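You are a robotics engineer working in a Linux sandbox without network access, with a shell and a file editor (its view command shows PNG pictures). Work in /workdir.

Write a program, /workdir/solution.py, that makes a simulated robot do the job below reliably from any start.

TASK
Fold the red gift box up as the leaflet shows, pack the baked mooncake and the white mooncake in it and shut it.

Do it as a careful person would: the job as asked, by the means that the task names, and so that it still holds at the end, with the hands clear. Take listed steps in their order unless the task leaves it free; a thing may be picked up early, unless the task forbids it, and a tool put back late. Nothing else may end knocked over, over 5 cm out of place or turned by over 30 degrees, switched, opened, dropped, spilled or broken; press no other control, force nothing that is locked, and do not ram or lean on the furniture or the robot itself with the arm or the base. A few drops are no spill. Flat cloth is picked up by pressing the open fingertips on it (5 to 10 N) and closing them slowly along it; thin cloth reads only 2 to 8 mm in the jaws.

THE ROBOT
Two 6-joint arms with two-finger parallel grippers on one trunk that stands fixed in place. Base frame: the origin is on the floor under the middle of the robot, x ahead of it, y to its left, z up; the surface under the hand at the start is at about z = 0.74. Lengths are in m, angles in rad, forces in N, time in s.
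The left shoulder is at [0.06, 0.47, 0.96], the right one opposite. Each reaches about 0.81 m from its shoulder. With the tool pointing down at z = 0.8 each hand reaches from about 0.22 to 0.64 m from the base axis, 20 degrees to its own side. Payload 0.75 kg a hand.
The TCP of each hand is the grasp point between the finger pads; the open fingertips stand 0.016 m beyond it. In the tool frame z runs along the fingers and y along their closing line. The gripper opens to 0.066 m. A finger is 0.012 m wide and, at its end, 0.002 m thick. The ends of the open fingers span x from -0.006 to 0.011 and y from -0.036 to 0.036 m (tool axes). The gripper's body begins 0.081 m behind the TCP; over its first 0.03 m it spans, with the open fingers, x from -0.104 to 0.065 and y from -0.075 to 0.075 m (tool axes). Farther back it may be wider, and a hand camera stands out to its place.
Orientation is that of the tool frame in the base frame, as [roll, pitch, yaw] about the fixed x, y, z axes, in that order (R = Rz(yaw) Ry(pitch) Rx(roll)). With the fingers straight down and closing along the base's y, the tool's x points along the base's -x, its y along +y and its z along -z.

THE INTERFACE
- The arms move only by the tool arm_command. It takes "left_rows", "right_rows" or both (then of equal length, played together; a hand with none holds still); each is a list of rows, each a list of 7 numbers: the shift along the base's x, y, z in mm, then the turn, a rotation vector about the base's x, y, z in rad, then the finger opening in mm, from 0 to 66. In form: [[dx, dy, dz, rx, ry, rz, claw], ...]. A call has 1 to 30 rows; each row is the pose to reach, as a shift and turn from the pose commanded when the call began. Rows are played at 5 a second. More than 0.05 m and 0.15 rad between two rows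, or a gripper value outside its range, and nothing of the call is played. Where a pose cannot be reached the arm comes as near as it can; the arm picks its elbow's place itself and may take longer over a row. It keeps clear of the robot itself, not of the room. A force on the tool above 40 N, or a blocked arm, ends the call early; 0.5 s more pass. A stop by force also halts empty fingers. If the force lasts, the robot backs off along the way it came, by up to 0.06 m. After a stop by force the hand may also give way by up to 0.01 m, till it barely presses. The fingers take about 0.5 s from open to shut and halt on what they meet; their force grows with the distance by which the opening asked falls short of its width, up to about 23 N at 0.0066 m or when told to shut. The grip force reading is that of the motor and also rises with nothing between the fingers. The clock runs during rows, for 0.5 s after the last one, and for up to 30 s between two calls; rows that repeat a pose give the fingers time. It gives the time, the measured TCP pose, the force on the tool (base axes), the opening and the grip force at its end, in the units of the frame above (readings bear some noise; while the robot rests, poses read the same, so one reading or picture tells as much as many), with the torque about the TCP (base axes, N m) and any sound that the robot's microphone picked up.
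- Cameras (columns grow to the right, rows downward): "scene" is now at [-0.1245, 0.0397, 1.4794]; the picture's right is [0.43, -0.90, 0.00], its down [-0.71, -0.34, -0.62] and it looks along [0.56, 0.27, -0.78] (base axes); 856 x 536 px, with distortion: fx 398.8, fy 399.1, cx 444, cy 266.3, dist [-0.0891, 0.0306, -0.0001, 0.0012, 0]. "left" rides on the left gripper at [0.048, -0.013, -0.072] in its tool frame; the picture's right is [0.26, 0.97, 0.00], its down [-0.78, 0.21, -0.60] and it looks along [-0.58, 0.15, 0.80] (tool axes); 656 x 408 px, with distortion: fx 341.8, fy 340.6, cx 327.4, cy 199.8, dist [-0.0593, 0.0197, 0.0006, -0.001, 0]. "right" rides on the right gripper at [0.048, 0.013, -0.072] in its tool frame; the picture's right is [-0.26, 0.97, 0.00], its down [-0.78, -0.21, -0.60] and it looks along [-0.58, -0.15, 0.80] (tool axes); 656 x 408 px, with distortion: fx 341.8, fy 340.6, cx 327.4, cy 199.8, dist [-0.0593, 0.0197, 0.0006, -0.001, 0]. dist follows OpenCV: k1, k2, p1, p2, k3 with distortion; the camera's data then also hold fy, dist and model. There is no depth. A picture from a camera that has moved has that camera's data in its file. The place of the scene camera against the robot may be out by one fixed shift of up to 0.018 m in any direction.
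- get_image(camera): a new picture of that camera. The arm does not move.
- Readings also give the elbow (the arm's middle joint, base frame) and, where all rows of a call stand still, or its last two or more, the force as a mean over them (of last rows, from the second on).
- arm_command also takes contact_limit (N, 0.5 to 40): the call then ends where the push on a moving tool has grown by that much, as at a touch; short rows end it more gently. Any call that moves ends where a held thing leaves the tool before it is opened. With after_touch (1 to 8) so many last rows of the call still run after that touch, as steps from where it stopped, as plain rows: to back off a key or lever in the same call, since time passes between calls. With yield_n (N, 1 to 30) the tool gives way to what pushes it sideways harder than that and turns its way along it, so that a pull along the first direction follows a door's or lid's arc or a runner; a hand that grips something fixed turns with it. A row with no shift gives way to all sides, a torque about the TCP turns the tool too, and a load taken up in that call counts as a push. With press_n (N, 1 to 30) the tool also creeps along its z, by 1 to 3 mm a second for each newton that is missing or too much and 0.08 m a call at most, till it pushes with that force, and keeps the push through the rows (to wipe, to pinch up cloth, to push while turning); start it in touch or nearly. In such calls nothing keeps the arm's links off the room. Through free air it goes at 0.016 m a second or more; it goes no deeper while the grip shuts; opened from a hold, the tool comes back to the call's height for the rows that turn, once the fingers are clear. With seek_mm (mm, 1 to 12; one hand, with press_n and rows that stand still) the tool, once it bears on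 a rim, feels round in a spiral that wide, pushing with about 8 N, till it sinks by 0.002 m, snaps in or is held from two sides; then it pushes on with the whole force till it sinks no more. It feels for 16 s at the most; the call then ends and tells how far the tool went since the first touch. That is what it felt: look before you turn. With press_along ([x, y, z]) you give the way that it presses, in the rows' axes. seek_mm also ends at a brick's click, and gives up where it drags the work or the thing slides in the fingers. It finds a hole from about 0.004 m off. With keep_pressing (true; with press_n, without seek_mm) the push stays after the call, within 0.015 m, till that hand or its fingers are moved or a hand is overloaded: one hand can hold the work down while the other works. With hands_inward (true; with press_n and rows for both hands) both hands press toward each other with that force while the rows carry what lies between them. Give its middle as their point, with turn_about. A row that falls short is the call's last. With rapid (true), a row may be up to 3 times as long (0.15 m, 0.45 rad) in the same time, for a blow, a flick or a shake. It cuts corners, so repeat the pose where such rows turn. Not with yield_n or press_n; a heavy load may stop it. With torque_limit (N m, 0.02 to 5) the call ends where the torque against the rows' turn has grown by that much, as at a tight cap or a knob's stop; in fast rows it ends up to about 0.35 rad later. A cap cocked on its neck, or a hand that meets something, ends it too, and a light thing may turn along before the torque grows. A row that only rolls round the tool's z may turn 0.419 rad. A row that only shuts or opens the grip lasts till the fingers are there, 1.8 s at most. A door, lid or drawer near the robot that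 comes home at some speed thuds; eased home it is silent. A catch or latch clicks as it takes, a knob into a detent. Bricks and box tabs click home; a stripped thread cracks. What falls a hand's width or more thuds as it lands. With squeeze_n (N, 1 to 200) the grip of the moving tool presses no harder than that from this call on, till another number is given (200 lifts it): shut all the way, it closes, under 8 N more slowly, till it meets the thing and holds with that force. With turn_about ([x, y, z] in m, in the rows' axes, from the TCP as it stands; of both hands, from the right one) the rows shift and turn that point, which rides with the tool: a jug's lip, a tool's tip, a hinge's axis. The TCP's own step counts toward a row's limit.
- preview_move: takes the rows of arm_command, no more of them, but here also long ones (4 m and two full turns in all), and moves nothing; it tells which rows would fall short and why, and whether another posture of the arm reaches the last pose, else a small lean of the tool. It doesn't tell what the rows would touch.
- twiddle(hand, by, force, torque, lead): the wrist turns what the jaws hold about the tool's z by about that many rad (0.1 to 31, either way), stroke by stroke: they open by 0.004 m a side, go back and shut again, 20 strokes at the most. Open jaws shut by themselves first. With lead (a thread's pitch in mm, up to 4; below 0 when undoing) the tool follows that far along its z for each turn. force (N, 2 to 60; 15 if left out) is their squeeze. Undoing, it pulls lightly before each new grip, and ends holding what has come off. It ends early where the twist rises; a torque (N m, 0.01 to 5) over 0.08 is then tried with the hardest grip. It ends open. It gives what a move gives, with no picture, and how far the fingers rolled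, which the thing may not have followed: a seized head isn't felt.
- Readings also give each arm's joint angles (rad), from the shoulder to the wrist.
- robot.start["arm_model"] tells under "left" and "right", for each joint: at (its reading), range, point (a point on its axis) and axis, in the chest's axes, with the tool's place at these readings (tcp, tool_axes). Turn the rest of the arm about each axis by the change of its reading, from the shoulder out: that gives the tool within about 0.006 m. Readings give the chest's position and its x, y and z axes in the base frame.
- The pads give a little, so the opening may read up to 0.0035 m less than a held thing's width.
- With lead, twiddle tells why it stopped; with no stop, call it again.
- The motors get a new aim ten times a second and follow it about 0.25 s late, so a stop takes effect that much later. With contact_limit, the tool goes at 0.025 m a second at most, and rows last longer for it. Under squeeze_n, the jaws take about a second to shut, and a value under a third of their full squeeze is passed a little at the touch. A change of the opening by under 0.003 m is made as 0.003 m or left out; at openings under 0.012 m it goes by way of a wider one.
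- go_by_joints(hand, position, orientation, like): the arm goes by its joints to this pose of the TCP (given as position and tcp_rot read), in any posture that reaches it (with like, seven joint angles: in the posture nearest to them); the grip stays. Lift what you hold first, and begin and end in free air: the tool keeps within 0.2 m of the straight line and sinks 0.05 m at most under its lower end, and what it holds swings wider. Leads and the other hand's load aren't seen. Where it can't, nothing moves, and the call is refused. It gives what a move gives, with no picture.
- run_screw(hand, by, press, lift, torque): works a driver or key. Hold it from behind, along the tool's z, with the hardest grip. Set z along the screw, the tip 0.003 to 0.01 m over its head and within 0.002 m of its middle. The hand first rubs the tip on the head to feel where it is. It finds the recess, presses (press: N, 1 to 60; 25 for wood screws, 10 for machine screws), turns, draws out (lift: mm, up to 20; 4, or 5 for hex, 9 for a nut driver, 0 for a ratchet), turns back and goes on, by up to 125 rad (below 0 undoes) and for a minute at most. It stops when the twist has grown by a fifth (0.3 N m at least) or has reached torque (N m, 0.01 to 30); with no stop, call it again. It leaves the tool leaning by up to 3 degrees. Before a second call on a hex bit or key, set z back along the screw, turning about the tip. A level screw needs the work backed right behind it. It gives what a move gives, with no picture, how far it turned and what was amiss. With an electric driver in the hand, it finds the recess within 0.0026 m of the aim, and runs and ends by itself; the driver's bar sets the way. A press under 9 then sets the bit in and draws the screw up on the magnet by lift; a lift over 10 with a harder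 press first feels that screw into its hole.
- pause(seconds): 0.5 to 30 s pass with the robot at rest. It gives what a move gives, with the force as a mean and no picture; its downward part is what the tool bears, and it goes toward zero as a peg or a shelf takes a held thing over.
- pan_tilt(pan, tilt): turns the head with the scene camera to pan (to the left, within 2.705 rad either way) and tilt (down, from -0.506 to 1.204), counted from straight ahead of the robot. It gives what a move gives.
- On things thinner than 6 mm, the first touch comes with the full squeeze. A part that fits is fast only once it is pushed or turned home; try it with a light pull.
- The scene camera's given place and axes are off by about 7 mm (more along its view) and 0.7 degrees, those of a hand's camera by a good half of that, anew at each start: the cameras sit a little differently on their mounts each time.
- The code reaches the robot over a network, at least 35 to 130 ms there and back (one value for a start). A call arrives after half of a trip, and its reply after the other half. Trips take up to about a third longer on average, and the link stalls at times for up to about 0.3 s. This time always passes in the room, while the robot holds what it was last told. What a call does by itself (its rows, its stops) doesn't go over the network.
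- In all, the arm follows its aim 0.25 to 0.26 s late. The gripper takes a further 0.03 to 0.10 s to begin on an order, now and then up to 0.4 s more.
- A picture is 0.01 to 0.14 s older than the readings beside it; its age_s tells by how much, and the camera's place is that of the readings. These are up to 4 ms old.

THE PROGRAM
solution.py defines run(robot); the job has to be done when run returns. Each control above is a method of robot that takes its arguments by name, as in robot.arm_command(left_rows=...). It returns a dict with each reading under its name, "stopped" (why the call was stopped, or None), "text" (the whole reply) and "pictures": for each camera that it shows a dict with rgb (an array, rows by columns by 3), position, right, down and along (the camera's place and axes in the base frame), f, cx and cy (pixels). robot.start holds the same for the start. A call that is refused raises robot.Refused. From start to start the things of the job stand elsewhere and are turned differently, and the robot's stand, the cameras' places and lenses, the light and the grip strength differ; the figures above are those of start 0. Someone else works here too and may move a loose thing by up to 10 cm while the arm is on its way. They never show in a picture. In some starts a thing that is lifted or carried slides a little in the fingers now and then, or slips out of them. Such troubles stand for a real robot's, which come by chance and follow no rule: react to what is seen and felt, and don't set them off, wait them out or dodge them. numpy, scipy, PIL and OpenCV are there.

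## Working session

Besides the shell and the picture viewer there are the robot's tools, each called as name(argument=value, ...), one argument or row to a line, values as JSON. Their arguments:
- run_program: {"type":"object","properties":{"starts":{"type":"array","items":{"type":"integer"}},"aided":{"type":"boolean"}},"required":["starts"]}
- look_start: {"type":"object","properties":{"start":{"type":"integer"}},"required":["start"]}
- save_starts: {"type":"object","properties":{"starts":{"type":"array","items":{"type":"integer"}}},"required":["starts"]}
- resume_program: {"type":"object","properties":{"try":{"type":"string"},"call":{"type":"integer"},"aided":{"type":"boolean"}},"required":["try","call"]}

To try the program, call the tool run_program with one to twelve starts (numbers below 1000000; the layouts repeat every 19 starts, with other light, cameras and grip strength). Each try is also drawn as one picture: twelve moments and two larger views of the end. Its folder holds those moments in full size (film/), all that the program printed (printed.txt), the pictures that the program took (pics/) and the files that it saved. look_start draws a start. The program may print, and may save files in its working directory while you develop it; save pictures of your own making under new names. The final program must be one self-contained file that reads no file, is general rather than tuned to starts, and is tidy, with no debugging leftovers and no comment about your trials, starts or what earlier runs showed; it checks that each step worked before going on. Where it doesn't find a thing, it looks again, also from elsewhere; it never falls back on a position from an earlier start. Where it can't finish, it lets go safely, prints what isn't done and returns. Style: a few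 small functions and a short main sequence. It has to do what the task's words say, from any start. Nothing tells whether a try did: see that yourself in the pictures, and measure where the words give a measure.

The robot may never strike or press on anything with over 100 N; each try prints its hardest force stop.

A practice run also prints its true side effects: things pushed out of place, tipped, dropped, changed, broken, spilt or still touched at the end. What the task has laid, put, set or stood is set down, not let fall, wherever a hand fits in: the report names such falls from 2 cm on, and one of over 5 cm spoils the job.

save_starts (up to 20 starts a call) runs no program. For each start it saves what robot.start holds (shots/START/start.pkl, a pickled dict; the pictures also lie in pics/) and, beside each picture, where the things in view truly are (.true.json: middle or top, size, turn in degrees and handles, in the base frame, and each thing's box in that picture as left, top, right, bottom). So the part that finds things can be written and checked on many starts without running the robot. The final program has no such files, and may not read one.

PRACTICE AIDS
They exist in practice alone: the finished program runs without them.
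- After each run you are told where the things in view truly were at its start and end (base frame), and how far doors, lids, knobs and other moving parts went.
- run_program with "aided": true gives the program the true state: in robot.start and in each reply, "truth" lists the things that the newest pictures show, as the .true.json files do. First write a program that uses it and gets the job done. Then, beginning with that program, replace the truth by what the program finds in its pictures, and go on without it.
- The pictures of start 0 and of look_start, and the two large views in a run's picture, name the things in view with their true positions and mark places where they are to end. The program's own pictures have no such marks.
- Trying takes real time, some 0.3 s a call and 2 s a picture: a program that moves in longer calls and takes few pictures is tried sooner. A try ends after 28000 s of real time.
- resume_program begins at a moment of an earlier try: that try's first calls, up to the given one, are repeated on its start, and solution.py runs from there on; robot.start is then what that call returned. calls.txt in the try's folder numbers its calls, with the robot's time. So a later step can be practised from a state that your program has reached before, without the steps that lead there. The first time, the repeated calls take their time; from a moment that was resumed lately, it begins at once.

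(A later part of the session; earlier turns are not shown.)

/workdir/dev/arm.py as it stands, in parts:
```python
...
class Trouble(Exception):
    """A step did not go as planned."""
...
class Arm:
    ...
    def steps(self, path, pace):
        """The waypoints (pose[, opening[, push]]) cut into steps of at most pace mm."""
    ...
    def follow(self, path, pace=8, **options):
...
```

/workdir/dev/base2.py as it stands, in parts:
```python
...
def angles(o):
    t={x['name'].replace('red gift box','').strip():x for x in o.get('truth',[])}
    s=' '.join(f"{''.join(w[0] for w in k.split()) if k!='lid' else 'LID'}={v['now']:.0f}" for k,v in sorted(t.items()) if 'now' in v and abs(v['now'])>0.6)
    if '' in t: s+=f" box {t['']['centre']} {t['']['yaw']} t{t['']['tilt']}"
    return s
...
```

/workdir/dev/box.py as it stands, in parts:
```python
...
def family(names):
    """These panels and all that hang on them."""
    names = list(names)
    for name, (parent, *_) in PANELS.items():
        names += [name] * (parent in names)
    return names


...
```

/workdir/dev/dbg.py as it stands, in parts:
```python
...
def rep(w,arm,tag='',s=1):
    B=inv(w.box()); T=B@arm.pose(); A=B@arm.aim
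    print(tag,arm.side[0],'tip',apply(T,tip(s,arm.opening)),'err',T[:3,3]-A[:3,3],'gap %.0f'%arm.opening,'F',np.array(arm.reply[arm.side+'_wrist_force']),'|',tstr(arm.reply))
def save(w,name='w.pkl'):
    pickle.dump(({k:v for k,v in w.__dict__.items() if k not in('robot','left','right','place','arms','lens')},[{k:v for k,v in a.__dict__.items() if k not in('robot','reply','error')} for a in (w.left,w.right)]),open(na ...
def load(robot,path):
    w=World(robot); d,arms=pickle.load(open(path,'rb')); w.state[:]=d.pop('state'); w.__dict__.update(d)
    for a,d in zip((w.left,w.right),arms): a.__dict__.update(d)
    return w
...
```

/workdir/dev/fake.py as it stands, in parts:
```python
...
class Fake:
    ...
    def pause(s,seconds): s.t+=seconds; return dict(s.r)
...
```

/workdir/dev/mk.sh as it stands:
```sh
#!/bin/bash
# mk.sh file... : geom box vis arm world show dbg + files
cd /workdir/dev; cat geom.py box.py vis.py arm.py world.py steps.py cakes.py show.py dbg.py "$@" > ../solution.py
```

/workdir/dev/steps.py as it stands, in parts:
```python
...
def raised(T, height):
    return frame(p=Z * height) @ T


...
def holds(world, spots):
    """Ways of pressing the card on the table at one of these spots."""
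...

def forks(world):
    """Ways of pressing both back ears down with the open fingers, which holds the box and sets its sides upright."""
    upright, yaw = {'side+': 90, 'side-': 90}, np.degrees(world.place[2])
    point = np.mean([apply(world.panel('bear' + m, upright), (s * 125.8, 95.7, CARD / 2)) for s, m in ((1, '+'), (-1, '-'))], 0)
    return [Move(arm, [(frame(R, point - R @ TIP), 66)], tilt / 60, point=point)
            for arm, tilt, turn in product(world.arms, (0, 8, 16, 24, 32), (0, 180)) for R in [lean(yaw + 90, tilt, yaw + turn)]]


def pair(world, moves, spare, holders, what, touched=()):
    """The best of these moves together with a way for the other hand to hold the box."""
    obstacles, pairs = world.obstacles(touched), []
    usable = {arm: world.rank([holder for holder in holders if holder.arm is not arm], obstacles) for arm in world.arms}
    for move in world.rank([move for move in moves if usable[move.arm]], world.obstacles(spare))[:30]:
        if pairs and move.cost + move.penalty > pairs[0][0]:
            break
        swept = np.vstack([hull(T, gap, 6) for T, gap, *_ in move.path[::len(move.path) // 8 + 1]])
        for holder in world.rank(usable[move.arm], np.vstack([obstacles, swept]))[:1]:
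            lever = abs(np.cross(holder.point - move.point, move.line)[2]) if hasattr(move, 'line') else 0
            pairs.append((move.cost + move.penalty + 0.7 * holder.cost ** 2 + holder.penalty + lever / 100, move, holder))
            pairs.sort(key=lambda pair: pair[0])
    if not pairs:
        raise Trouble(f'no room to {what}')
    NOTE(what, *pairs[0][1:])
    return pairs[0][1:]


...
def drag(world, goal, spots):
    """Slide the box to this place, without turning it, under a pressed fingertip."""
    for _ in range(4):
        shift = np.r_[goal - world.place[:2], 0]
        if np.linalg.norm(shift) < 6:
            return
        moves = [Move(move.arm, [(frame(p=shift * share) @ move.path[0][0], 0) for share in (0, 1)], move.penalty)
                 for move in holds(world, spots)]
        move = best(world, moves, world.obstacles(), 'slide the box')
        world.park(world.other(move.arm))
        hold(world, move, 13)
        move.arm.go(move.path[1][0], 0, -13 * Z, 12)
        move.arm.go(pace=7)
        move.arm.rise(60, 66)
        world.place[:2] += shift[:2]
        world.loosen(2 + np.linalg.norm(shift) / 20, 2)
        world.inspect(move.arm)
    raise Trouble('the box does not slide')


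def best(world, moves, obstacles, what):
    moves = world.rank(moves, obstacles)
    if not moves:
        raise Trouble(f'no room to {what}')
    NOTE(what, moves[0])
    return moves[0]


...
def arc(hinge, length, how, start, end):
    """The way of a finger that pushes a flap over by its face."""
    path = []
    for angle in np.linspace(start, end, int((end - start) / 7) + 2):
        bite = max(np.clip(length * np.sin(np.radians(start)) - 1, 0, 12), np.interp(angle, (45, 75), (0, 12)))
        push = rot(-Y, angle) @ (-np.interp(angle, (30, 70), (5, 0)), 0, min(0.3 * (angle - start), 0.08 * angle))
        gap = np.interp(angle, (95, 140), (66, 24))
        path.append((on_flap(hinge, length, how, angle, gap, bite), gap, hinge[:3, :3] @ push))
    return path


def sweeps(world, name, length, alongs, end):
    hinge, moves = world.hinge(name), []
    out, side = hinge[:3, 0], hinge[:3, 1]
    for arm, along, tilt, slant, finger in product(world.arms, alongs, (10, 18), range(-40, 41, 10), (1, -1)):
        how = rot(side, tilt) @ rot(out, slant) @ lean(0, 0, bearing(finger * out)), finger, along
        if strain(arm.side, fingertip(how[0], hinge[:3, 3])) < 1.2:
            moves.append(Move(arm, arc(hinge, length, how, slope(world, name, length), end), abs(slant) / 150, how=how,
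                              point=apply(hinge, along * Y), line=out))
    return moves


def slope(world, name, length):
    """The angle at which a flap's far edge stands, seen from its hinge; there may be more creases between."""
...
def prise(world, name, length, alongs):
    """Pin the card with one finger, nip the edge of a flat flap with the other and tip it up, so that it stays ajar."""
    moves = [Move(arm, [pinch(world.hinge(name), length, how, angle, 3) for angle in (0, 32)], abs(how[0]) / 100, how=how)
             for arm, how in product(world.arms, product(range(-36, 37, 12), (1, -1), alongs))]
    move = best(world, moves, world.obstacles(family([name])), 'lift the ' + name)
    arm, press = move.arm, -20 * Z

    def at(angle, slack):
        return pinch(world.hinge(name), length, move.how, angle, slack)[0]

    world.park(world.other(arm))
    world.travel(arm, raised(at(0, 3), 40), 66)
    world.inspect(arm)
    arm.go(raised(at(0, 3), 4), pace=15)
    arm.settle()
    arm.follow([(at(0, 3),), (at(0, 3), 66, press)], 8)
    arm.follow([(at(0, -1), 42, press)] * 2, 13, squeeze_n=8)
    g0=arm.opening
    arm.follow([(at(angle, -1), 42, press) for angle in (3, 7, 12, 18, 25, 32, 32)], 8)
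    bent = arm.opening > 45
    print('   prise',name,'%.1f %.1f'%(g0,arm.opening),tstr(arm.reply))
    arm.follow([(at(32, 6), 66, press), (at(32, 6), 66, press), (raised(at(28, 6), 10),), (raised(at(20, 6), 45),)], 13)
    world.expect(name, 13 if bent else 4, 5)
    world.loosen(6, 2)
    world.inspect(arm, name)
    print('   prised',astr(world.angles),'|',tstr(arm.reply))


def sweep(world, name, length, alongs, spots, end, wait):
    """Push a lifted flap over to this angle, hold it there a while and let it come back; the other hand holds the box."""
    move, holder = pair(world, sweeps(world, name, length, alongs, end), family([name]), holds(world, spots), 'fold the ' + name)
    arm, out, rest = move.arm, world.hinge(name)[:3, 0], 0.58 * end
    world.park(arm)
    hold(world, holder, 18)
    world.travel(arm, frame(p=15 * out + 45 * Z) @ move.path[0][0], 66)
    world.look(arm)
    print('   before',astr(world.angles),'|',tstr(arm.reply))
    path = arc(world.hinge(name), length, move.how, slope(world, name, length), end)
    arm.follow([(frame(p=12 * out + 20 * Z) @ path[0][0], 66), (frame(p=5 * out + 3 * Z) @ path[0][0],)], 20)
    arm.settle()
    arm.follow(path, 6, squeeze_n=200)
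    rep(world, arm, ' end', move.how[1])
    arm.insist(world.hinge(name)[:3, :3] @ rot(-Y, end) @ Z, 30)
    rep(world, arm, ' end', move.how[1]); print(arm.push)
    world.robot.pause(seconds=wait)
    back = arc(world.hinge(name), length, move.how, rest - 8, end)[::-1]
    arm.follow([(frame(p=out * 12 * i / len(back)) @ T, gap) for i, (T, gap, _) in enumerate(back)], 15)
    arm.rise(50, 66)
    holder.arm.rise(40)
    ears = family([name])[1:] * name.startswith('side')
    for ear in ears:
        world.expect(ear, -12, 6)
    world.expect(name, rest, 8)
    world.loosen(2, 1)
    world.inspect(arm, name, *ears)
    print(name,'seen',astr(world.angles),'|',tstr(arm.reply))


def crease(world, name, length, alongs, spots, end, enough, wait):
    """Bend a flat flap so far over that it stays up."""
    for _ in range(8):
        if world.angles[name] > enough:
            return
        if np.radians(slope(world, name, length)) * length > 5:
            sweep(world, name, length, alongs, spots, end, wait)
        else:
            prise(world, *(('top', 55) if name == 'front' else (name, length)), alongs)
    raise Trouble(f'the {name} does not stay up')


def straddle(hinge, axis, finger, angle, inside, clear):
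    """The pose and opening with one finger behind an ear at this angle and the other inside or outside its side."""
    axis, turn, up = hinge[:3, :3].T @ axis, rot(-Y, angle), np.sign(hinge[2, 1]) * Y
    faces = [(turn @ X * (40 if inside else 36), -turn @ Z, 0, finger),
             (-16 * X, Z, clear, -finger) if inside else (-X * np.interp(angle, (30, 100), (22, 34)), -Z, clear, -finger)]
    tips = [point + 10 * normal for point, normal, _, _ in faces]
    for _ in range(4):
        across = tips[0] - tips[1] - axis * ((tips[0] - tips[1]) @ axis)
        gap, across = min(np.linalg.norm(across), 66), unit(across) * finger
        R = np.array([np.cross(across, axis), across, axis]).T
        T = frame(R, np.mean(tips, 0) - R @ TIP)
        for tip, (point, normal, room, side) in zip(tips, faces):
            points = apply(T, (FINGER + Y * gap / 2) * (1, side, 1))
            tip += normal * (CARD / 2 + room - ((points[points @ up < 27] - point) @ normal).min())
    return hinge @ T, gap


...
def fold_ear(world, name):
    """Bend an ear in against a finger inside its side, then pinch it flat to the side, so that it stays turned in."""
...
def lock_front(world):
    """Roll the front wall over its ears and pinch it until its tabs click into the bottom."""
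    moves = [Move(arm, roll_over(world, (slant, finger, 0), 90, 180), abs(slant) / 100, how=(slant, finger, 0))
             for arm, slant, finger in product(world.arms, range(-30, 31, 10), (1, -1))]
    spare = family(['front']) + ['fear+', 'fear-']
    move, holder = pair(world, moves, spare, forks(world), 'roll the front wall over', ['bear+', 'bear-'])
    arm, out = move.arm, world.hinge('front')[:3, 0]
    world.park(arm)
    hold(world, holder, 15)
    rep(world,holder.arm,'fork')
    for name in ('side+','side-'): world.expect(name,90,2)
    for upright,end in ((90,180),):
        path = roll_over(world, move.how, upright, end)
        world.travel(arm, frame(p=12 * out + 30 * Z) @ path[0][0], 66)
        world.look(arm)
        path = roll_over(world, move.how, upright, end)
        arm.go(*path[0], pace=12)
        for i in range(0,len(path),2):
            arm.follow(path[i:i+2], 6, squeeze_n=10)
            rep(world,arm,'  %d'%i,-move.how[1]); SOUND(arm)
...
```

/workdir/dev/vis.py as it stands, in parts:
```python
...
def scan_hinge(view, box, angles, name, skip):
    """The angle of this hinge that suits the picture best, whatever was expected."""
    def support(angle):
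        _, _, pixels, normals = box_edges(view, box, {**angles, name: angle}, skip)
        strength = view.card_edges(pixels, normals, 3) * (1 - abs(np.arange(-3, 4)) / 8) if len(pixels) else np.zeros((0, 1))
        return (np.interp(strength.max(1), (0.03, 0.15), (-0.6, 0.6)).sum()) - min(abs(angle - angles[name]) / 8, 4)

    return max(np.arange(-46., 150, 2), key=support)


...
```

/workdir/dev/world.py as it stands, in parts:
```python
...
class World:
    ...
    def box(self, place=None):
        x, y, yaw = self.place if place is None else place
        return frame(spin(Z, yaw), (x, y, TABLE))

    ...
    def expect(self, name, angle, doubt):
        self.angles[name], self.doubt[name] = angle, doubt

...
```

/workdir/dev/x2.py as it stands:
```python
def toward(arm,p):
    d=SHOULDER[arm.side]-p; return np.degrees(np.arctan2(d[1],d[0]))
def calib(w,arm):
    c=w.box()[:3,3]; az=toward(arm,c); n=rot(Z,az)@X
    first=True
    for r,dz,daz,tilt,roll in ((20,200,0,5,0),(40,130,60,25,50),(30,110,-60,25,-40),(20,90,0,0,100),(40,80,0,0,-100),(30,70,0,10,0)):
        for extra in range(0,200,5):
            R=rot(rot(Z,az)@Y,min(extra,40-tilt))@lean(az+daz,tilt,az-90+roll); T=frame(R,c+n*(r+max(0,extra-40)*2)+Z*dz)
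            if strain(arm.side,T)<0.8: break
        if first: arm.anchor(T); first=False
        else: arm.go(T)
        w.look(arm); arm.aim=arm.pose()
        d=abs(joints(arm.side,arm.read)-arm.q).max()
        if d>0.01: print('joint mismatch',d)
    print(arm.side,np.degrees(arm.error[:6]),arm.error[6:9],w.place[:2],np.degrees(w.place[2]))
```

```bash
cd /workdir; python3 - <<'E'
import re
p='dev/steps.py'; s=open(p).read()
i=s.index('def forks'); j=s.index('def pair')
s=s[:i]+s[j:]
s=s.replace('''def pair(world, moves, spare, holders, what, touched=()):
    """The best of these moves together with a way for the other hand to hold the box."""
    obstacles, pairs = world.obstacles(touched), []
''','''def pair(world, moves, spare, holders, what):
    """The best of these moves together with a way for the other hand to hold the box."""
    obstacles, pairs = world.obstacles(), []
''')
s=s.replace("pair(world, moves, spare, forks(world), 'roll the front wall over', ['bear+', 'bear-'])","pair(world, moves, spare, holds(world, [(0, 30), (0, 40), (0, 20)]), 'roll the front wall over')")
s=s.replace('''    rep(world,holder.arm,'fork')
    for name in ('side+','side-'): world.expect(name,90,2)
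''','')
s=s.replace("for angle in (0, 32)]","for angle in (0, 42)]").replace("(3, 7, 12, 18, 25, 32, 32)","(3, 7, 12, 20, 31, 42)")
s=s.replace("arm.follow([(at(32, 6), 66, press), (at(32, 6), 66, press), (raised(at(28, 6), 10),), (raised(at(20, 6), 45),)], 13)","arm.follow([(at(42, 6), 66, press), (at(42, 6), 66, press), (raised(at(36, 6), 10),), (raised(at(20, 6), 45),)], 13)")
s=s.replace("world.expect(name, 13 if bent else 4, 5)","for part in family([name]):\n        world.expect(part, world.angles[part], 1 + 3 * (part == 'inner'))\n    world.expect(name, 16 if bent else 4, 5)")
s=s.replace("@ Z, 30)","@ Z, np.interp(end, (90, 150), (6, 30)))")
s=s.replace("world.expect(ear, -12, 6)","world.expect(ear, -30, 8)")
i=s.index('def crease'); j=s.index('def straddle')
s=s[:i]+'''def lift_edge(world, name, length, alongs):
    for _ in range(5):
        if np.radians(slope(world, name, length)) * length > 5:
            return
        prise(world, name, length, alongs)
    raise Trouble(f'the edge of the {name} does not lift')


def crease(world, name, length, alongs, spots, end, enough, wait):
    """Bend a flap so far over that it stays up."""
    for _ in range(4):
        lift_edge(world, *(('top', 55) if name == 'front' and world.angles[name] < 4 else (name, length)), alongs)
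        sweep(world, name, length, alongs, spots, end, wait)
        if world.angles[name] > enough:
            return
    raise Trouble(f'the {name} does not stay up')


'''+s[j:]
open(p,'w').write(s)
p='dev/vis.py'; s=open(p).read()
s=s.replace("np.arange(-46., 150, 2)","np.arange(-56., 150, 2)")
open(p,'w').write(s)
E
cat > dev/e29.py <<'E'
def run(robot):
    w=load(robot,'/workdir/runs/051_start16/w1.pkl'); a=w.left; b=w.right
    try:
        drag(w,(405,160),[(0,0),(0,30),(0,-30)])
        lift_edge(w,'top',55,(0,-15,15))
        for name in ('side+','side-'):
            lift_edge(w,name,50.5,(0,-18,18))
        drag(w,(405,50),[(0,0),(0,30),(0,-30)])
        save(w,'w1.pkl'); robot.pause(seconds=0.51)
        for name in ('side+','side-'):
            crease(w,name,50.5,(-36,-18,0,18,36),[(0,-20),(0,-36),(0,20),(0,36)],162,87,3)
        save(w,'w2.pkl'); robot.pause(seconds=0.52)
        for name in ('fear+','fear-','bear+','bear-'):
            fold_ear(w,name)
        save(w,'w3.pkl'); robot.pause(seconds=0.53)
        crease(w,'front',106.2,(0,-15,15),[(0,15),(0,0),(0,-15)],88,30,2)
        save(w,'w4.pkl'); robot.pause(seconds=0.54)
        lock_front(w)
    finally: save(w)
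E
dev/mk.sh x2.py e29.py; python3 dev/fake.py | grep -v ' tip '
```

```text
  plan slide the box | l cost 0.26 tilt 30 az 82 cam -98
  plan lift the top | l cost 0.64 tilt 2 az -91 cam 179
   prise top 55.0 55.0 
   prised top=16 | 
  plan lift the side+ | l cost 0.57 tilt 2 az -1 cam 89
   prise side+ 55.0 55.0 
   prised side+=16 top=16 | 
  plan lift the side- | l cost 0.26 tilt 2 az 179 cam 89
   prise side- 55.0 55.0 
   prised side+=16 side-=16 top=16 | 
  plan slide the box | l cost 0.30 tilt 40 az 88 cam -92
  plan fold the side+ | l cost 0.73 tilt 41 az 78 cam -82 | r cost 0.47 tilt 30 az -100 cam 80
   before side+=16 side-=16 top=16 | 
[ -4.    0.  -12.3]
side+ seen bear+=-30 fear+=-30 side+=94 side-=16 top=16 | 
  plan fold the side- | l cost 0.25 tilt 18 az 179 cam 89 | r cost 0.60 tilt 40 az -75 cam 105
   before bear+=-30 fear+=-30 side+=94 side-=16 top=16 | 
[  4.   -0.  -12.3]
side- seen bear+=-30 bear-=-30 fear+=-30 fear-=-30 side+=94 side-=94 top=16 | 
  plan fold the fear+ | r cost 0.67 tilt 26 az -132 cam -145 | l cost 0.19 tilt 30 az 77 cam -103
fear+ seen 56.0 
fear+ seen 92.4 
  plan fold the fear- | r cost 0.34 tilt 18 az -119 cam 145 | l cost 0.25 tilt 30 az 82 cam -98
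fear- seen 56.0 
fear- seen 92.4 
  plan fold the bear+ | l cost 0.51 tilt 18 az 89 cam 147 | r cost 0.92 tilt 15 az -94 cam 86
bear+ seen 56.0 
bear+ seen 92.4 
  plan fold the bear- | l cost 0.10 tilt 10 az 75 cam -147 | r cost 0.96 tilt 40 az -100 cam 80
bear- seen 56.0 
bear- seen 92.4 Traceback (most recent call last):
  File "/workdir/dev/fake.py", line 39, in <module>
    f=offline(); t=time.time(); S.run(f); print('sim',f.t,'calls',f.n,'cpu',time.time()-t)
                                ~~~~~^^^
  File "/workdir/solution.py", line 1202, in run
    crease(w,'front',106.2,(0,-15,15),[(0,15),(0,0),(0,-15)],88,30,2)
    ~~~~~~^^^^^^^^^^^^^^^^^^^^^^^^^^^^^^^^^^^^^^^^^^^^^^^^^^^^^^^^^^^
  File "/workdir/solution.py", line 932, in crease
    sweep(world, name, length, alongs, spots, end, wait)
    ~~~~~^^^^^^^^^^^^^^^^^^^^^^^^^^^^^^^^^^^^^^^^^^^^^^^
  File "/workdir/solution.py", line 892, in sweep
    move, holder = pair(world, sweeps(world, name, length, alongs, end), family([name]), holds(world, spots), 'fold the ' + name)
                   ~~~~^^^^^^^^^^^^^^^^^^^^^^^^^^^^^^^^^^^^^^^^^^^^^^^^^^^^^^^^^^^^^^^^^^^^^^^^^^^^^^^^^^^^^^^^^^^^^^^^^^^^^^^^^^
  File "/workdir/solution.py", line 769, in pair
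    raise Trouble(f'no room to {what}')
solution.Trouble: no room to fold the front
```

```bash
cd /workdir; sed -i 's/gap = np.interp(angle, (95, 140), (66, 24))/gap = np.interp(angle, (15, 55, 140), (66, 30, 24))/' dev/steps.py; sed -i 's/\[(0,15),(0,0),(0,-15)\]/[(0,15),(0,0),(0,28)]/' dev/e29.py; dev/mk.sh x2.py e29.py; python3 dev/fake.py | grep  'plan'
```

```text
  plan slide the box | l cost 0.26 tilt 30 az 82 cam -98
  plan lift the top | l cost 0.64 tilt 2 az -91 cam 179
  plan lift the side+ | l cost 0.57 tilt 2 az -1 cam 89
  plan lift the side- | l cost 0.26 tilt 2 az 179 cam 89
  plan slide the box | l cost 0.30 tilt 40 az 88 cam -92
  plan fold the side+ | l cost 0.73 tilt 41 az 78 cam -82 | r cost 0.47 tilt 30 az -100 cam 80
  plan fold the side- | l cost 0.25 tilt 18 az 179 cam 89 | r cost 0.60 tilt 40 az -75 cam 105
  plan fold the fear+ | r cost 0.67 tilt 26 az -132 cam -145 | l cost 0.19 tilt 30 az 77 cam -103
  plan fold the fear- | r cost 0.34 tilt 18 az -119 cam 145 | l cost 0.25 tilt 30 az 82 cam -98
  plan fold the bear+ | l cost 0.51 tilt 18 az 89 cam 147 | r cost 0.92 tilt 15 az -94 cam 86
  plan fold the bear- | l cost 0.10 tilt 10 az 75 cam -147 | r cost 0.96 tilt 40 az -100 cam 80
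  plan fold the front | r cost 0.50 tilt 18 az -91 cam 179 | l cost 0.77 tilt 15 az 155 cam -25
  plan roll the front wall over | r cost 0.72 tilt 31 az -110 cam 174 | l cost 0.62 tilt 40 az 82 cam -98
```

resume_program(
  try="051_start16",
  call=296,
  aided=true,
)

```text
start 16: the program crashed; ended at 347 s after 30 calls; force stops 0; side effects: none; picture: runs/059_start16/film.png
truly, at the start (base frame, m): red gift box middle [0.441, 0.205, 0.741], turned -12.0 degrees; baked mooncake middle [0.414, -0.09, 0.755], turned -27.0 degrees; red gift box inside top [0.441, 0.207, 0.743], turned -12.0 degrees; white mooncake middle [0.461, -0.22, 0.755], turned -89.0 degrees; red gift box left front ear middle [0.32, 0.152, 0.741], turned to -0.0 degrees (shut 90.0, open 0.0); red gift box left side middle [0.336, 0.228, 0.741], turned to -0.0 degrees (shut 90.0, open 0.0); red gift box front wall middle [0.425, 0.13, 0.741], turned to -0.0 degrees (shut 90.0, open 0.0); red gift box wall top middle [0.419, 0.102, 0.741], turned to -0.0 degrees (shut 90.0, open 0.0); red gift box inner wall middle [0.413, 0.074, 0.741], turned to -0.0 degrees (shut 90.0, open 0.0); red gift box left back ear middle [0.353, 0.303, 0.741], turned to 0.0 degrees (shut 90.0, open 0.0); red gift box back wall middle [0.457, 0.281, 0.741], turned to -0.0 degrees (shut 90.0, open 0.0); red gift box left lid wing middle [0.381, 0.373, 0.741], turned to 0.0 degrees (shut 90.0, open 0.0); red gift box right front ear middle [0.529, 0.107, 0.741], turned to -0.0 degrees (shut 90.0, open 0.0); red gift box right side middle [0.546, 0.183, 0.741], turned to -0.0 degrees (shut 90.0, open 0.0); red gift box lid middle [0.473, 0.351, 0.741], turned to -0.0 degrees (shut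 90.0, open 0.0); red gift box right back ear middle [0.562, 0.258, 0.741], turned to 0.0 degrees (shut 90.0, open 0.0)
truly, at the end (base frame, m): red gift box middle [0.4, 0.164, 0.742], turned -1.0 degrees; baked mooncake middle [0.537, -0.177, 0.755], turned -27.0 degrees; red gift box inside top [0.4, 0.165, 0.743], turned -1.0 degrees; white mooncake middle [0.461, -0.22, 0.755], turned -89.0 degrees; red gift box front wall middle [0.399, 0.086, 0.742], turned to -0.0 degrees (shut 90.0, open 0.0); red gift box wall top middle [0.398, 0.058, 0.742], turned to 4.1 degrees (shut 90.0, open 0.0); red gift box inner wall middle [0.398, 0.029, 0.743], turned to -1.3 degrees (shut 90.0, open 0.0); red gift box right front ear middle [0.506, 0.085, 0.742], turned to 0.2 degrees (shut 90.0, open 0.0); red gift box right side middle [0.507, 0.162, 0.742], turned to 0.4 degrees (shut 90.0, open 0.0); red gift box left front ear middle [0.292, 0.088, 0.742], turned to 0.3 degrees (shut 90.0, open 0.0); red gift box back wall middle [0.401, 0.241, 0.742], turned to 0.0 degrees (shut 90.0, open 0.0); red gift box left side middle [0.293, 0.165, 0.742], turned to 0.4 degrees (shut 90.0, open 0.0); red gift box right back ear middle [0.508, 0.239, 0.742], turned to 0.3 degrees (shut 90.0, open 0.0); red gift box left back ear middle [0.294, 0.242, 0.742], turned to 0.3 degrees (shut 90.0, open 0.0); red gift box lid middle [0.402, 0.313, 0.742], turned to -0.0 degrees (shut 90.0, open 0.0); red gift box right lid wing middle [0.497, 0.314, 0.742], turned to 0.2 degrees (shut 90.0, open 0.0)
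truly, parts that move: red gift box left front ear turns from 90 (shut) to 0 (open) degrees: -0 at the start, -0 to 0.3 on the way, 0.3 at the end; red gift box left side turns from 90 (shut) to 0 (open) degrees: -0 at the start, -0 to 0.4 on the way, 0.4 at the end; red gift box front wall turns from 90 (shut) to 0 (open) degrees: -0 at the start, -0.1 to -0 on the way, -0 at the end; red gift box wall top turns from 90 (shut) to 0 (open) degrees: -0 at the start, -0 to 4.1 on the way, 4.1 at the end; red gift box inner wall turns from 90 (shut) to 0 (open) degrees: -0 at the start, -1.3 to 0.1 on the way, -1.3 at the end; red gift box left back ear turns from 90 (shut) to 0 (open) degrees: 0 at the start, 0 to 0.3 on the way, 0.3 at the end; red gift box back wall turns from 90 (shut) to 0 (open) degrees: -0 at the start, -0 to -0 on the way, 0 at the end; red gift box left lid wing turns from 90 (shut) to 0 (open) degrees: 0 at the start, 0 to 0.1 on the way, 0.1 at the end
  plan slide the box | l cost 0.26 tilt 30 az 82 cam -98
look 1 l n 33 share 0.57 step [ 2.1  0.2 -0.1] [ 0.2  0.2 -1.2] 
  plan slide the box | l cost 0.14 tilt 40 az 86 cam -94
  plan lift the top | l cost 0.65 tilt 2 az -90 cam -180
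   prise top 63.2 48.6 top=4 box [401. 160. 741.] -1 t0
Traceback (most recent call last):
  File "solution.py", line 1191, in run
    lift_edge(w,'top',55,(0,-15,15))
    ~~~~~~~~~^^^^^^^^^^^^^^^^^^^^^^^
  File "solution.py", line 924, in lift_edge
    prise(world, name, length, alongs)
    ~~~~~^^^^^^^^^^^^^^^^^^^^^^^^^^^^^
  File "solution.py", line 886, in prise
    world.inspect(arm, name)
    ~~~~~~~~~~~~~^^^^^^^^^^^
  File "solution.py", line 666, in inspect
    raise Trouble(f"cannot make out the box's {' and '.join(names) or 'place'}")
<run_path>.Trouble: cannot make out the box's top
```

```bash
cd /workdir; python3 - <<'E'
p='dev/steps.py'; s=open(p).read()
s=s.replace("for part in family([name]):\n        world.expect(part, world.angles[part], 1 + 3 * (part == 'inner'))\n    world.expect(name, 16 if bent else 4, 5)","world.expect(name, 14, 5)")
s=s.replace("arm, press = move.arm, -20 * Z","arm, press = move.arm, -26 * Z")
s=s.replace("13, squeeze_n=8)","13, squeeze_n=12)")
s=s.replace('''    arm.follow([(at(angle, -1), 42, press) for angle in (3, 7, 12, 20, 31, 42)], 8)
    bent = arm.opening > 45
''','''    for g in ((3,7,12),(20,),(31,),(42,)):
        arm.follow([(at(angle, -1), 42, press) for angle in g], 8)
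        rep(world,arm,'     %d'%g[-1],move.how[1])
''')
s=s.replace("    g0=arm.opening\n","    g0=arm.opening\n    rep(world,arm,'     0',move.how[1])\n")
open(p,'w').write(s)
E
cat > dev/e34.py <<'E'
def run(robot):
    w=load(robot,'/workdir/runs/051_start16/w1.pkl'); a=w.left; b=w.right
    try:
        drag(w,(405,160),[(0,0),(0,30),(0,-30)])
        save(w,'w0.pkl'); robot.pause(seconds=0.5)
        lift_edge(w,'top',55,(0,-15,15))
        for name in ('side+','side-'):
            lift_edge(w,name,50.5,(0,-18,18))
        lift_edge(w,'flap',42.1,(0,-20,20))
        for name in ('wing+','wing-'):
            lift_edge(w,name,42.1,(0,))
    finally: save(w)
E
dev/mk.sh x2.py e34.py; python3 dev/fake.py | grep  'plan'
```

```text
  plan slide the box | l cost 0.26 tilt 30 az 82 cam -98
  plan lift the top | l cost 0.64 tilt 2 az -91 cam 179
  plan lift the side+ | l cost 0.57 tilt 2 az -1 cam 89
  plan lift the side- | l cost 0.26 tilt 2 az 179 cam 89
  plan lift the flap | l cost 0.18 tilt 2 az 89 cam 179
  plan lift the wing+ | l cost 0.43 tilt 12 az -81 cam 89
  plan lift the wing- | l cost 0.20 tilt 12 az -100 cam 90
```

resume_program(
  try="051_start16",
  call=296,
  aided=true,
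)

```text
start 16: the program crashed; ended at 536 s after 146 calls; force stops 0; side effects: gift box on the floor; picture: runs/060_start16/film.png
truly, at the start (base frame, m): red gift box middle [0.441, 0.205, 0.741], turned -12.0 degrees; baked mooncake middle [0.414, -0.09, 0.755], turned -27.0 degrees; red gift box inside top [0.441, 0.207, 0.743], turned -12.0 degrees; white mooncake middle [0.461, -0.22, 0.755], turned -89.0 degrees; red gift box left front ear middle [0.32, 0.152, 0.741], turned to -0.0 degrees (shut 90.0, open 0.0); red gift box left side middle [0.336, 0.228, 0.741], turned to -0.0 degrees (shut 90.0, open 0.0); red gift box front wall middle [0.425, 0.13, 0.741], turned to -0.0 degrees (shut 90.0, open 0.0); red gift box wall top middle [0.419, 0.102, 0.741], turned to -0.0 degrees (shut 90.0, open 0.0); red gift box inner wall middle [0.413, 0.074, 0.741], turned to -0.0 degrees (shut 90.0, open 0.0); red gift box left back ear middle [0.353, 0.303, 0.741], turned to 0.0 degrees (shut 90.0, open 0.0); red gift box back wall middle [0.457, 0.281, 0.741], turned to -0.0 degrees (shut 90.0, open 0.0); red gift box left lid wing middle [0.381, 0.373, 0.741], turned to 0.0 degrees (shut 90.0, open 0.0); red gift box right front ear middle [0.529, 0.107, 0.741], turned to -0.0 degrees (shut 90.0, open 0.0); red gift box right side middle [0.546, 0.183, 0.741], turned to -0.0 degrees (shut 90.0, open 0.0); red gift box lid middle [0.473, 0.351, 0.741], turned to -0.0 degrees (shut 90.0, open 0.0); red gift box right back ear middle [0.562, 0.258, 0.741], turned to 0.0 degrees (shut 90.0, open 0.0)
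truly, at the end (base frame, m): red gift box middle [-0.265, 0.452, 0.002], turned -41.0 degrees; baked mooncake middle [0.537, -0.177, 0.755], turned -27.0 degrees; red gift box inside top [-0.264, 0.453, 0.003], turned -41.0 degrees; white mooncake middle [0.461, -0.22, 0.755], turned -89.0 degrees; altar set leaflet middle [0.691, -0.23, 0.873], turned 90.0 degrees
truly, parts that move: red gift box left front ear turns from 90 (shut) to 0 (open) degrees: -0 at the start, -0 to 0.2 on the way, 0.2 at the end; red gift box left side turns from 90 (shut) to 0 (open) degrees: -0 at the start, -0 to 31.1 on the way, 11.4 at the end; red gift box front wall turns from 90 (shut) to 0 (open) degrees: -0 at the start, -0.2 to 0.4 on the way, -0 at the end; red gift box wall top turns from 90 (shut) to 0 (open) degrees: -0 at the start, -0 to 12.3 on the way, 0.2 at the end; red gift box inner wall turns from 90 (shut) to 0 (open) degrees: -0 at the start, -0 to 27.6 on the way, 7.8 at the end; red gift box left back ear turns from 90 (shut) to 0 (open) degrees: 0 at the start, 0 to 0.3 on the way, 0.1 at the end; red gift box back wall turns from 90 (shut) to 0 (open) degrees: -0 at the start, -2.4 to 0.2 on the way, -2.4 at the end; red gift box left lid wing turns from 90 (shut) to 0 (open) degrees: 0 at the start, 0 to 1 on the way, 1 at the end
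=10 side+=12 side-=11 wing+=29 box [368. 158. 742.] 3 t0
     42 l tip [100.2 166.5  23.6] err [-1.4  1.8 -3.9] gap 44 F [ 6.4 -2.3  6.8] | flap=10 side+=12 side-=11 wing+=37 box [366. 158. 742.] 3 t0
   prise wing+ 58.8 43.7 flap=10 side+=12 side-=11 wing+=37 box [366. 158. 742.] 3 t0
   prised flap=9 side+=12 side-=11 top=8 wing+=11 | flap=10 side+=12 side-=11 wing+=12 box [361. 156. 742.] 4 t0
  plan lift the wing- | l cost 0.56 tilt 36 az -89 cam 96
     0 l tip [-115.   163.7   -3.8] err [-3.2 -0.7 -7.5] gap 49 F [-3.   2.3  3.1] | flap=10 side+=12 side-=11 wing+=11 box [236. 205. 637.] -54 t59
     12 l tip [-110.7  163.1    3.4] err [-3.1 -1.3 -7.8] gap 42 F [-4.   3.4  3.1] | flap=10 lid=-2 side+=12 side-=11 wing+=9 box [216. 265. 611.] -65 t59
     20 l tip [-109.7  162.9    7.8] err [-3.1 -1.4 -8.1] gap 42 F [-3.6  3.3  2.3] | flap=10 lid=-2 side+=12 side-=11 wing+=9 box [201. 260. 622.] -61 t52
     31 l tip [-107.   163.1   14. ] err [-2.8 -1.3 -8.2] gap 42 F [-5.4  2.8  2.1] | flap=10 lid=-2 side+=12 side-=11 wing+=9 box [182. 258. 640.] -59 t42
     42 l tip [-103.1  163.2   20.2] err [-2.2 -1.3 -8. ] gap 42 F [-4.2  2.6  3.5] | flap=10 lid=-2 side+=12 side-=11 wing+=8 box [164. 260. 666.] -60 t30
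   prise wing- 49.4 41.9 flap=10 lid=-2 side+=12 side-=11 wing+=8 box [164. 260. 666.] -60 t30
look 19 l n 0 share 0.00 step [0. 0. 0.] [0. 0. 0.] flap=9 side+=12 side-=10 top=8 wing+=11 wing-=36
look 20 l n 0 share 0.00 step [0. 0. 0.] [0. 0. 0.] flap=9 side+=12 side-=10 top=8 wing+=11 wing-=76
look 21 l n 0 share 0.00 step [0. 0. 0.] [0. 0. 0.] flap=9 side+=12 side-=10 top=8 wing+=11 wing-=78
look 22 l n 3 share 0.08 step [10.6 45.3 31.4] [  0.9   7.5 -11.2] flap=9 side+=12 side-=10 top=8 wing+=11 wing-=-56
Traceback (most recent call last):
  File "solution.py", line 1197, in run
    lift_edge(w,name,42.1,(0,))
    ~~~~~~~~~^^^^^^^^^^^^^^^^^^
  File "solution.py", line 924, in lift_edge
    prise(world, name, length, alongs)
    ~~~~~^^^^^^^^^^^^^^^^^^^^^^^^^^^^^
  File "solution.py", line 886, in prise
    world.inspect(arm, name)
    ~~~~~~~~~~~~~^^^^^^^^^^^
  File "solution.py", line 666, in inspect
    raise Trouble(f"cannot make out the box's {' and '.join(names) or 'place'}")
<run_path>.Trouble: cannot make out the box's wing-
```

```bash
cd /workdir; cut -c1-200 runs/060_start16/printed.txt | head -60
```

```text
  plan slide the box | l cost 0.26 tilt 30 az 82 cam -98
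look 1 l n 34 share 0.63 step [-1.3 -0.  -0.5] [ 0.2  0.1 -1.1] 
  plan slide the box | l cost 0.14 tilt 40 az 87 cam -93
  plan lift the top | l cost 0.66 tilt 2 az -90 cam -180
     0 l tip [ -14.2 -158.    -0.4] err [ 0.7 -0.4 -0.9] gap 64 F [ 5.8 -9.4 11.3] |  box [403. 158. 742.] 0 t0
     12 l tip [ -16.7 -154.    10.4] err [-1.6 -0.  -1.3] gap 58 F [ 5.4 -9.9  6.6] | inner=6 top=7 box [403. 160. 742.] -1 t0
     20 l tip [ -18.2 -149.4   15.7] err [-2.7  0.2 -2.3] gap 53 F [ 5.  -7.9  9.6] | inner=11 top=8 box [403. 163. 742.] -2 t0
     31 l tip [ -18.6 -144.8   24.2] err [-3.2  0.5 -2.9] gap 51 F [ 5.  -7.6 10.1] | inner=17 top=12 box [403. 164. 741.] -2 t0
     42 l tip [ -19.5 -139.6   32. ] err [-4.   0.2 -3.3] gap 50 F [ 3.8 -5.7  9.9] | inner=28 top=12 box [403. 165. 741.] -2 t0
   prise top 63.7 50.4 inner=28 top=12 box [403. 165. 741.] -2 t0
   prised top=7 | inner=8 box [401. 171. 742.] -2 t0
  plan lift the side+ | l cost 0.57 tilt 2 az -2 cam 88
     0 l tip [131.6  16.5  -0.1] err [ 1.1 -1.5 -0.7] gap 61 F [ 8.2 -4.9 10.2] | inner=8 box [401. 171. 741.] -2 t0
     12 l tip [128.9  18.4   9.5] err [-0.6  0.1 -1.2] gap 61 F [ 7.9 -3.5 11.1] | inner=8 side+=12 box [399. 172. 741.] -1 t0
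     20 l tip [114.8  19.5  12.1] err [-5.3  1.3 -3.6] gap 44 F [ 1.8 -1.3 13.2] | inner=8 side+=2 box [397. 172. 741.] -1 t0
     31 l tip [109.7  19.6  17.7] err [-5.7  1.5 -5.1] gap 41 F [ 3.4 -3.2  9.8] | inner=8 side+=2 box [397. 172. 741.] -1 t0
     42 l tip [106.5  19.7  23.6] err [-4.5  1.4 -6. ] gap 40 F [ 3.4 -3.4  8.1] | inner=8 side+=2 box [397. 172. 741.] -1 t0
   prise side+ 61.1 40.3 inner=8 side+=2 box [397. 172. 741.] -1 t0
   prised side+=4 top=7 | inner=8 side+=2 box [390. 174. 741.] -2 t0
  plan lift the side+ | l cost 0.52 tilt 2 az -1 cam 89
     0 l tip [131.2  -0.   -0.7] err [ 0.2 -0.1 -1.1] gap 62 F [ 6.4 -3.9 12.6] | inner=8 side+=3 box [390. 174. 741.] -1 t0
     12 l tip [130.1   0.2   9.7] err [ 0.1  0.  -1.2] gap 62 F [ 7.5 -4.3 11.7] | inner=8 side+=14 box [390. 174. 741.] -1 t0
     20 l tip [124.5   2.5  15.4] err [-0.6  2.2 -1.7] gap 55 F [ 4.1 -0.8 10.4] | inner=8 side+=20 box [386. 174. 741.] -1 t0
     31 l tip [118.8   3.3  20.7] err [ 0.   2.9 -3.5] gap 48 F [ 4.9 -3.1 11.8] | inner=8 side+=25 box [381. 175. 741.] 0 t0
     42 l tip [113.5   3.3  27.7] err [-0.5  2.9 -3.9] gap 47 F [ 6.9 -4.8  8.9] | inner=8 side+=34 box [381. 175. 741.] 0 t0
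   prise side+ 62.1 47.3 inner=8 side+=34 box [381. 175. 741.] 0 t0
   prised side+=12 top=7 | inner=8 side+=12 box [375. 177. 741.] -2 t0
  plan lift the side- | l cost 0.22 tilt 2 az 179 cam 89
     0 l tip [-132.3  -19.2   -1. ] err [-0.1 -1.3 -1.3] gap 65 F [-4.3  0.8 16.6] | inner=8 side+=12 box [374. 177. 741.] -2 t0
     12 l tip [-131.7  -19.3    9.7] err [-0.4 -1.5 -1.4] gap 64 F [-4.   1.7 17.5] | inner=8 side+=12 side-=12 box [374. 177. 741.] -2 t0
     20 l tip [-130.   -18.4   17.4] err [-0.6 -0.6 -0.9] gap 63 F [-3.4  2.8 17.7] | inner=8 side+=12 side-=21 box [374. 177. 741.] -2 t0
     31 l tip [-126.   -18.9   25.1] err [-2.7 -1.2 -1.6] gap 58 F [-6.7  3.1 17.8] | inner=8 side+=12 side-=31 box [374. 177. 741.] -2 t0
     42 l tip [-118.8  -19.2   26.8] err [-5.9 -1.7 -4.8] gap 45 F [-3.5  0.9  6.2] | inner=8 side+=12 side-=14 box [378. 177. 742.] -2 t1
   prise side- 64.7 44.7 inner=8 side+=12 side-=14 box [378. 177. 742.] -2 t1
   prised side+=11 side-=12 top=8 | inner=8 side+=12 side-=11 box [382. 176. 742.] -2 t0
  plan lift the flap | l cost -0.02 tilt 12 az 8 cam 178
     0 l tip [-20.6 237.8  -0.2] err [-0.7  0.6 -1.8] gap 63 F [-4.2  3.3 18.3] | side+=12 side-=11 box [382. 176. 742.] -2 t0
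     12 l tip [-21.1 236.8   8.6] err [-1.2  0.3 -1.8] gap 62 F [-4.3  2.6 17.1] | flap=12 side+=12 side-=11 box [382. 176. 742.] -2 t0
     20 l tip [-21.1 235.7  14.5] err [-0.9  2.3 -1.6] gap 58 F [-3.1  4.3 16.3] | flap=20 side+=12 side-=11 box [382. 176. 742.] -2 t0
     31 l tip [-20.4 230.6  17.9] err [-0.1  6.6 -3.4] gap 44 F [-2.2  4.3 10.5] | flap=25 side+=12 side-=11 box [383. 173. 742.] -2 t0
     42 l tip [-21.2 225.4  22.5] err [-0.7  5.2 -4.4] gap 44 F [-3.   4.9 10. ] | flap=32 side+=12 side-=11 box [384. 170. 742.] -2 t0
   prise flap 62.9 43.7 flap=32 side+=12 side-=11 box [384. 170. 742.] -2 t0
   prised flap=10 side+=10 side-=11 top=8 | flap=10 side+=12 side-=11 box [384. 162. 742.] -1 t0
  plan lift the wing+ | l cost 0.32 tilt 24 az -86 cam 88
     0 l tip [120.3 165.9   2.3] err [ 1.4  1.4 -0.4] gap 64 F [ 7.7  0.  10.2] | flap=10 side+=12 side-=11 box [384. 162. 742.] -1 t0
     12 l tip [118.6 165.8  10. ] err [ 2.3  1.4 -1. ] gap 60 F [ 8.7 -1.9 10.8] | flap=10 side+=12 side-=11 wing+=12 box [384. 162. 742.] -1 t0
     20 l tip [114.7 166.2  14.8] err [ 2.   1.7 -1.5] gap 55 F [ 8.  -2.9 10. ] | flap=10 side+=12 side-=11 wing+=18 box [382. 162. 742.] -1 t0
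     31 l tip [103.5 167.1  18. ] err [-0.9  2.5 -3.5] gap 43 F [ 6.1 -1.9  7.2] | flap=10 side+=12 side-=11 wing+=5 box [377. 161. 742.] 0 t0
     42 l tip [ 99.9 167.4  22.9] err [-0.9  2.7 -4.3] gap 42 F [ 7.4 -1.9  7. ] | flap=10 side+=12 side-=11 wing+=5 box [377. 161. 742.] 0 t0
   prise wing+ 63.7 42.1 flap=10 side+=12 side-=11 wing+=5 box [377. 161. 742.] 0 t0
   prised flap=9 side+=12 side-=11 top=8 wing+=5 | flap=10 side+=12 side-=11 wing+=6 box [372. 159. 742.] 1 t0
  plan lift the wing+ | l cost 0.26 tilt 24 az -84 cam 90
     0 l tip [117.4 163.9   2.3] err [ 0.9 -0.4 -0.3] gap 59 F [ 7.6 -1.4  9.2] | flap=10 side+=12 side-=11 wing+=6 box [371. 159. 742.] 1 t0
     12 l tip [113.7 164.8   9.7] err [ 1.4  0.4 -0.9] gap 52 F [ 7.2 -1.6  7.7] | flap=10 side+=12 side-=11 wing+=16 box [370. 159. 742.] 2 t0
     20 l tip [108.5 165.6  12.9] err [ 0.6  1.1 -2.3] gap 45 F [ 6.8 -2.4  8.2] | flap=10 side+=12 side-=11 wing+=21 box [368. 158. 742.] 2 t0
     31 l tip [105.5 165.7  18.4] err [ 0.3  1.  -3.3] gap 44 F [ 6.7 -2.7  7. ] | flap=10 side+=12 side-=11 wing+=29 box [368. 158. 742.] 3 t0
     42 l tip [100.2 166.5  23.6] err [-1.4  1.8 -3.9] gap 44 F [ 6.4 -2.3  6.8] | flap=10 side+=12 side-=11 wing+=37 box [366. 158. 742.] 3 t0
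   prise wing+ 58.8 43.7 flap=10 side+=12 side-=11 wing+=37 box [366. 158. 742.] 3 t0
   prised flap=9 side+=12 side-=11 top=8 wing+=11 | flap=10 side+=12 side-=11 wing+=12 box [361. 156. 742.] 4 t0
  plan lift the wing- | l cost 0.56 tilt 36 az -89 cam 96
```

```bash
cd /workdir; python3 - <<'E'
p='dev/steps.py'; s=open(p).read()
s=s.replace("arm, press = move.arm, -26 * Z","arm, press = move.arm, -30 * Z")
s=s.replace("13, squeeze_n=12)","13, squeeze_n=8 if name in ('top', 'flap') else 6.5)")
s=s.replace("for angle in (0, 42)]","for angle in (0, 38)]").replace("((3,7,12),(20,),(31,),(42,))","((3,7,12,20),(29,38))")
s=s.replace("arm.follow([(at(42, 6), 66, press), (at(42, 6), 66, press), (raised(at(36, 6), 10),), (raised(at(20, 6), 45),)], 13)","arm.follow([(at(38, 6), 66, press / 6), (at(38, 6), 66), (raised(at(34, 6), 10),), (raised(at(20, 6), 45),)], 15)")
s=s.replace('''            return
        prise(world, name, length, alongs)''','''            return
        recentre(world)
        prise(world, name, length, alongs)''')
s=s.replace('''        sweep(world, name, length, alongs, spots, end, wait)
        if''','''        recentre(world)
        sweep(world, name, length, alongs, spots, end, wait)
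        if''')
s=s.replace('''        hinge, moves = world.hinge(name), []
        for arm, finger, turn, tilt''','''        recentre(world)
        hinge, moves = world.hinge(name), []
        for arm, finger, turn, tilt''')
s=s.replace('''def best(world''','''def recentre(world, goal=None):
    world.goal = world.goal if goal is None else np.array(goal, float)
    if np.linalg.norm(world.goal - world.place[:2]) > 15:
        drag(world, world.goal, [(0, 0), (0, 30), (0, -30)])


def best(world''')
s=s.replace("if np.linalg.norm(shift) < 6:","if np.linalg.norm(shift) < 9:")
open(p,'w').write(s)
E
sed -i 's/drag(w,\((405,[0-9]*)\),.*/recentre(w,\1)/' dev/e29.py; cat dev/e29.py | head -8; dev/mk.sh x2.py e29.py; python3 dev/fake.py | tail -1; grep -n pause runs/060_start16/calls.txt
```

```text
def run(robot):
    w=load(robot,'/workdir/runs/051_start16/w1.pkl'); a=w.left; b=w.right
    try:
        recentre(w,(405,160))
        lift_edge(w,'top',55,(0,-15,15))
        for name in ('side+','side-'):
            lift_edge(w,name,50.5,(0,-18,18))
        recentre(w,(405,50))
sim 372.0999999999999 calls 186 cpu 9.985145568847656
296:296 293.5 s pause
311:311 313.2 s pause
```

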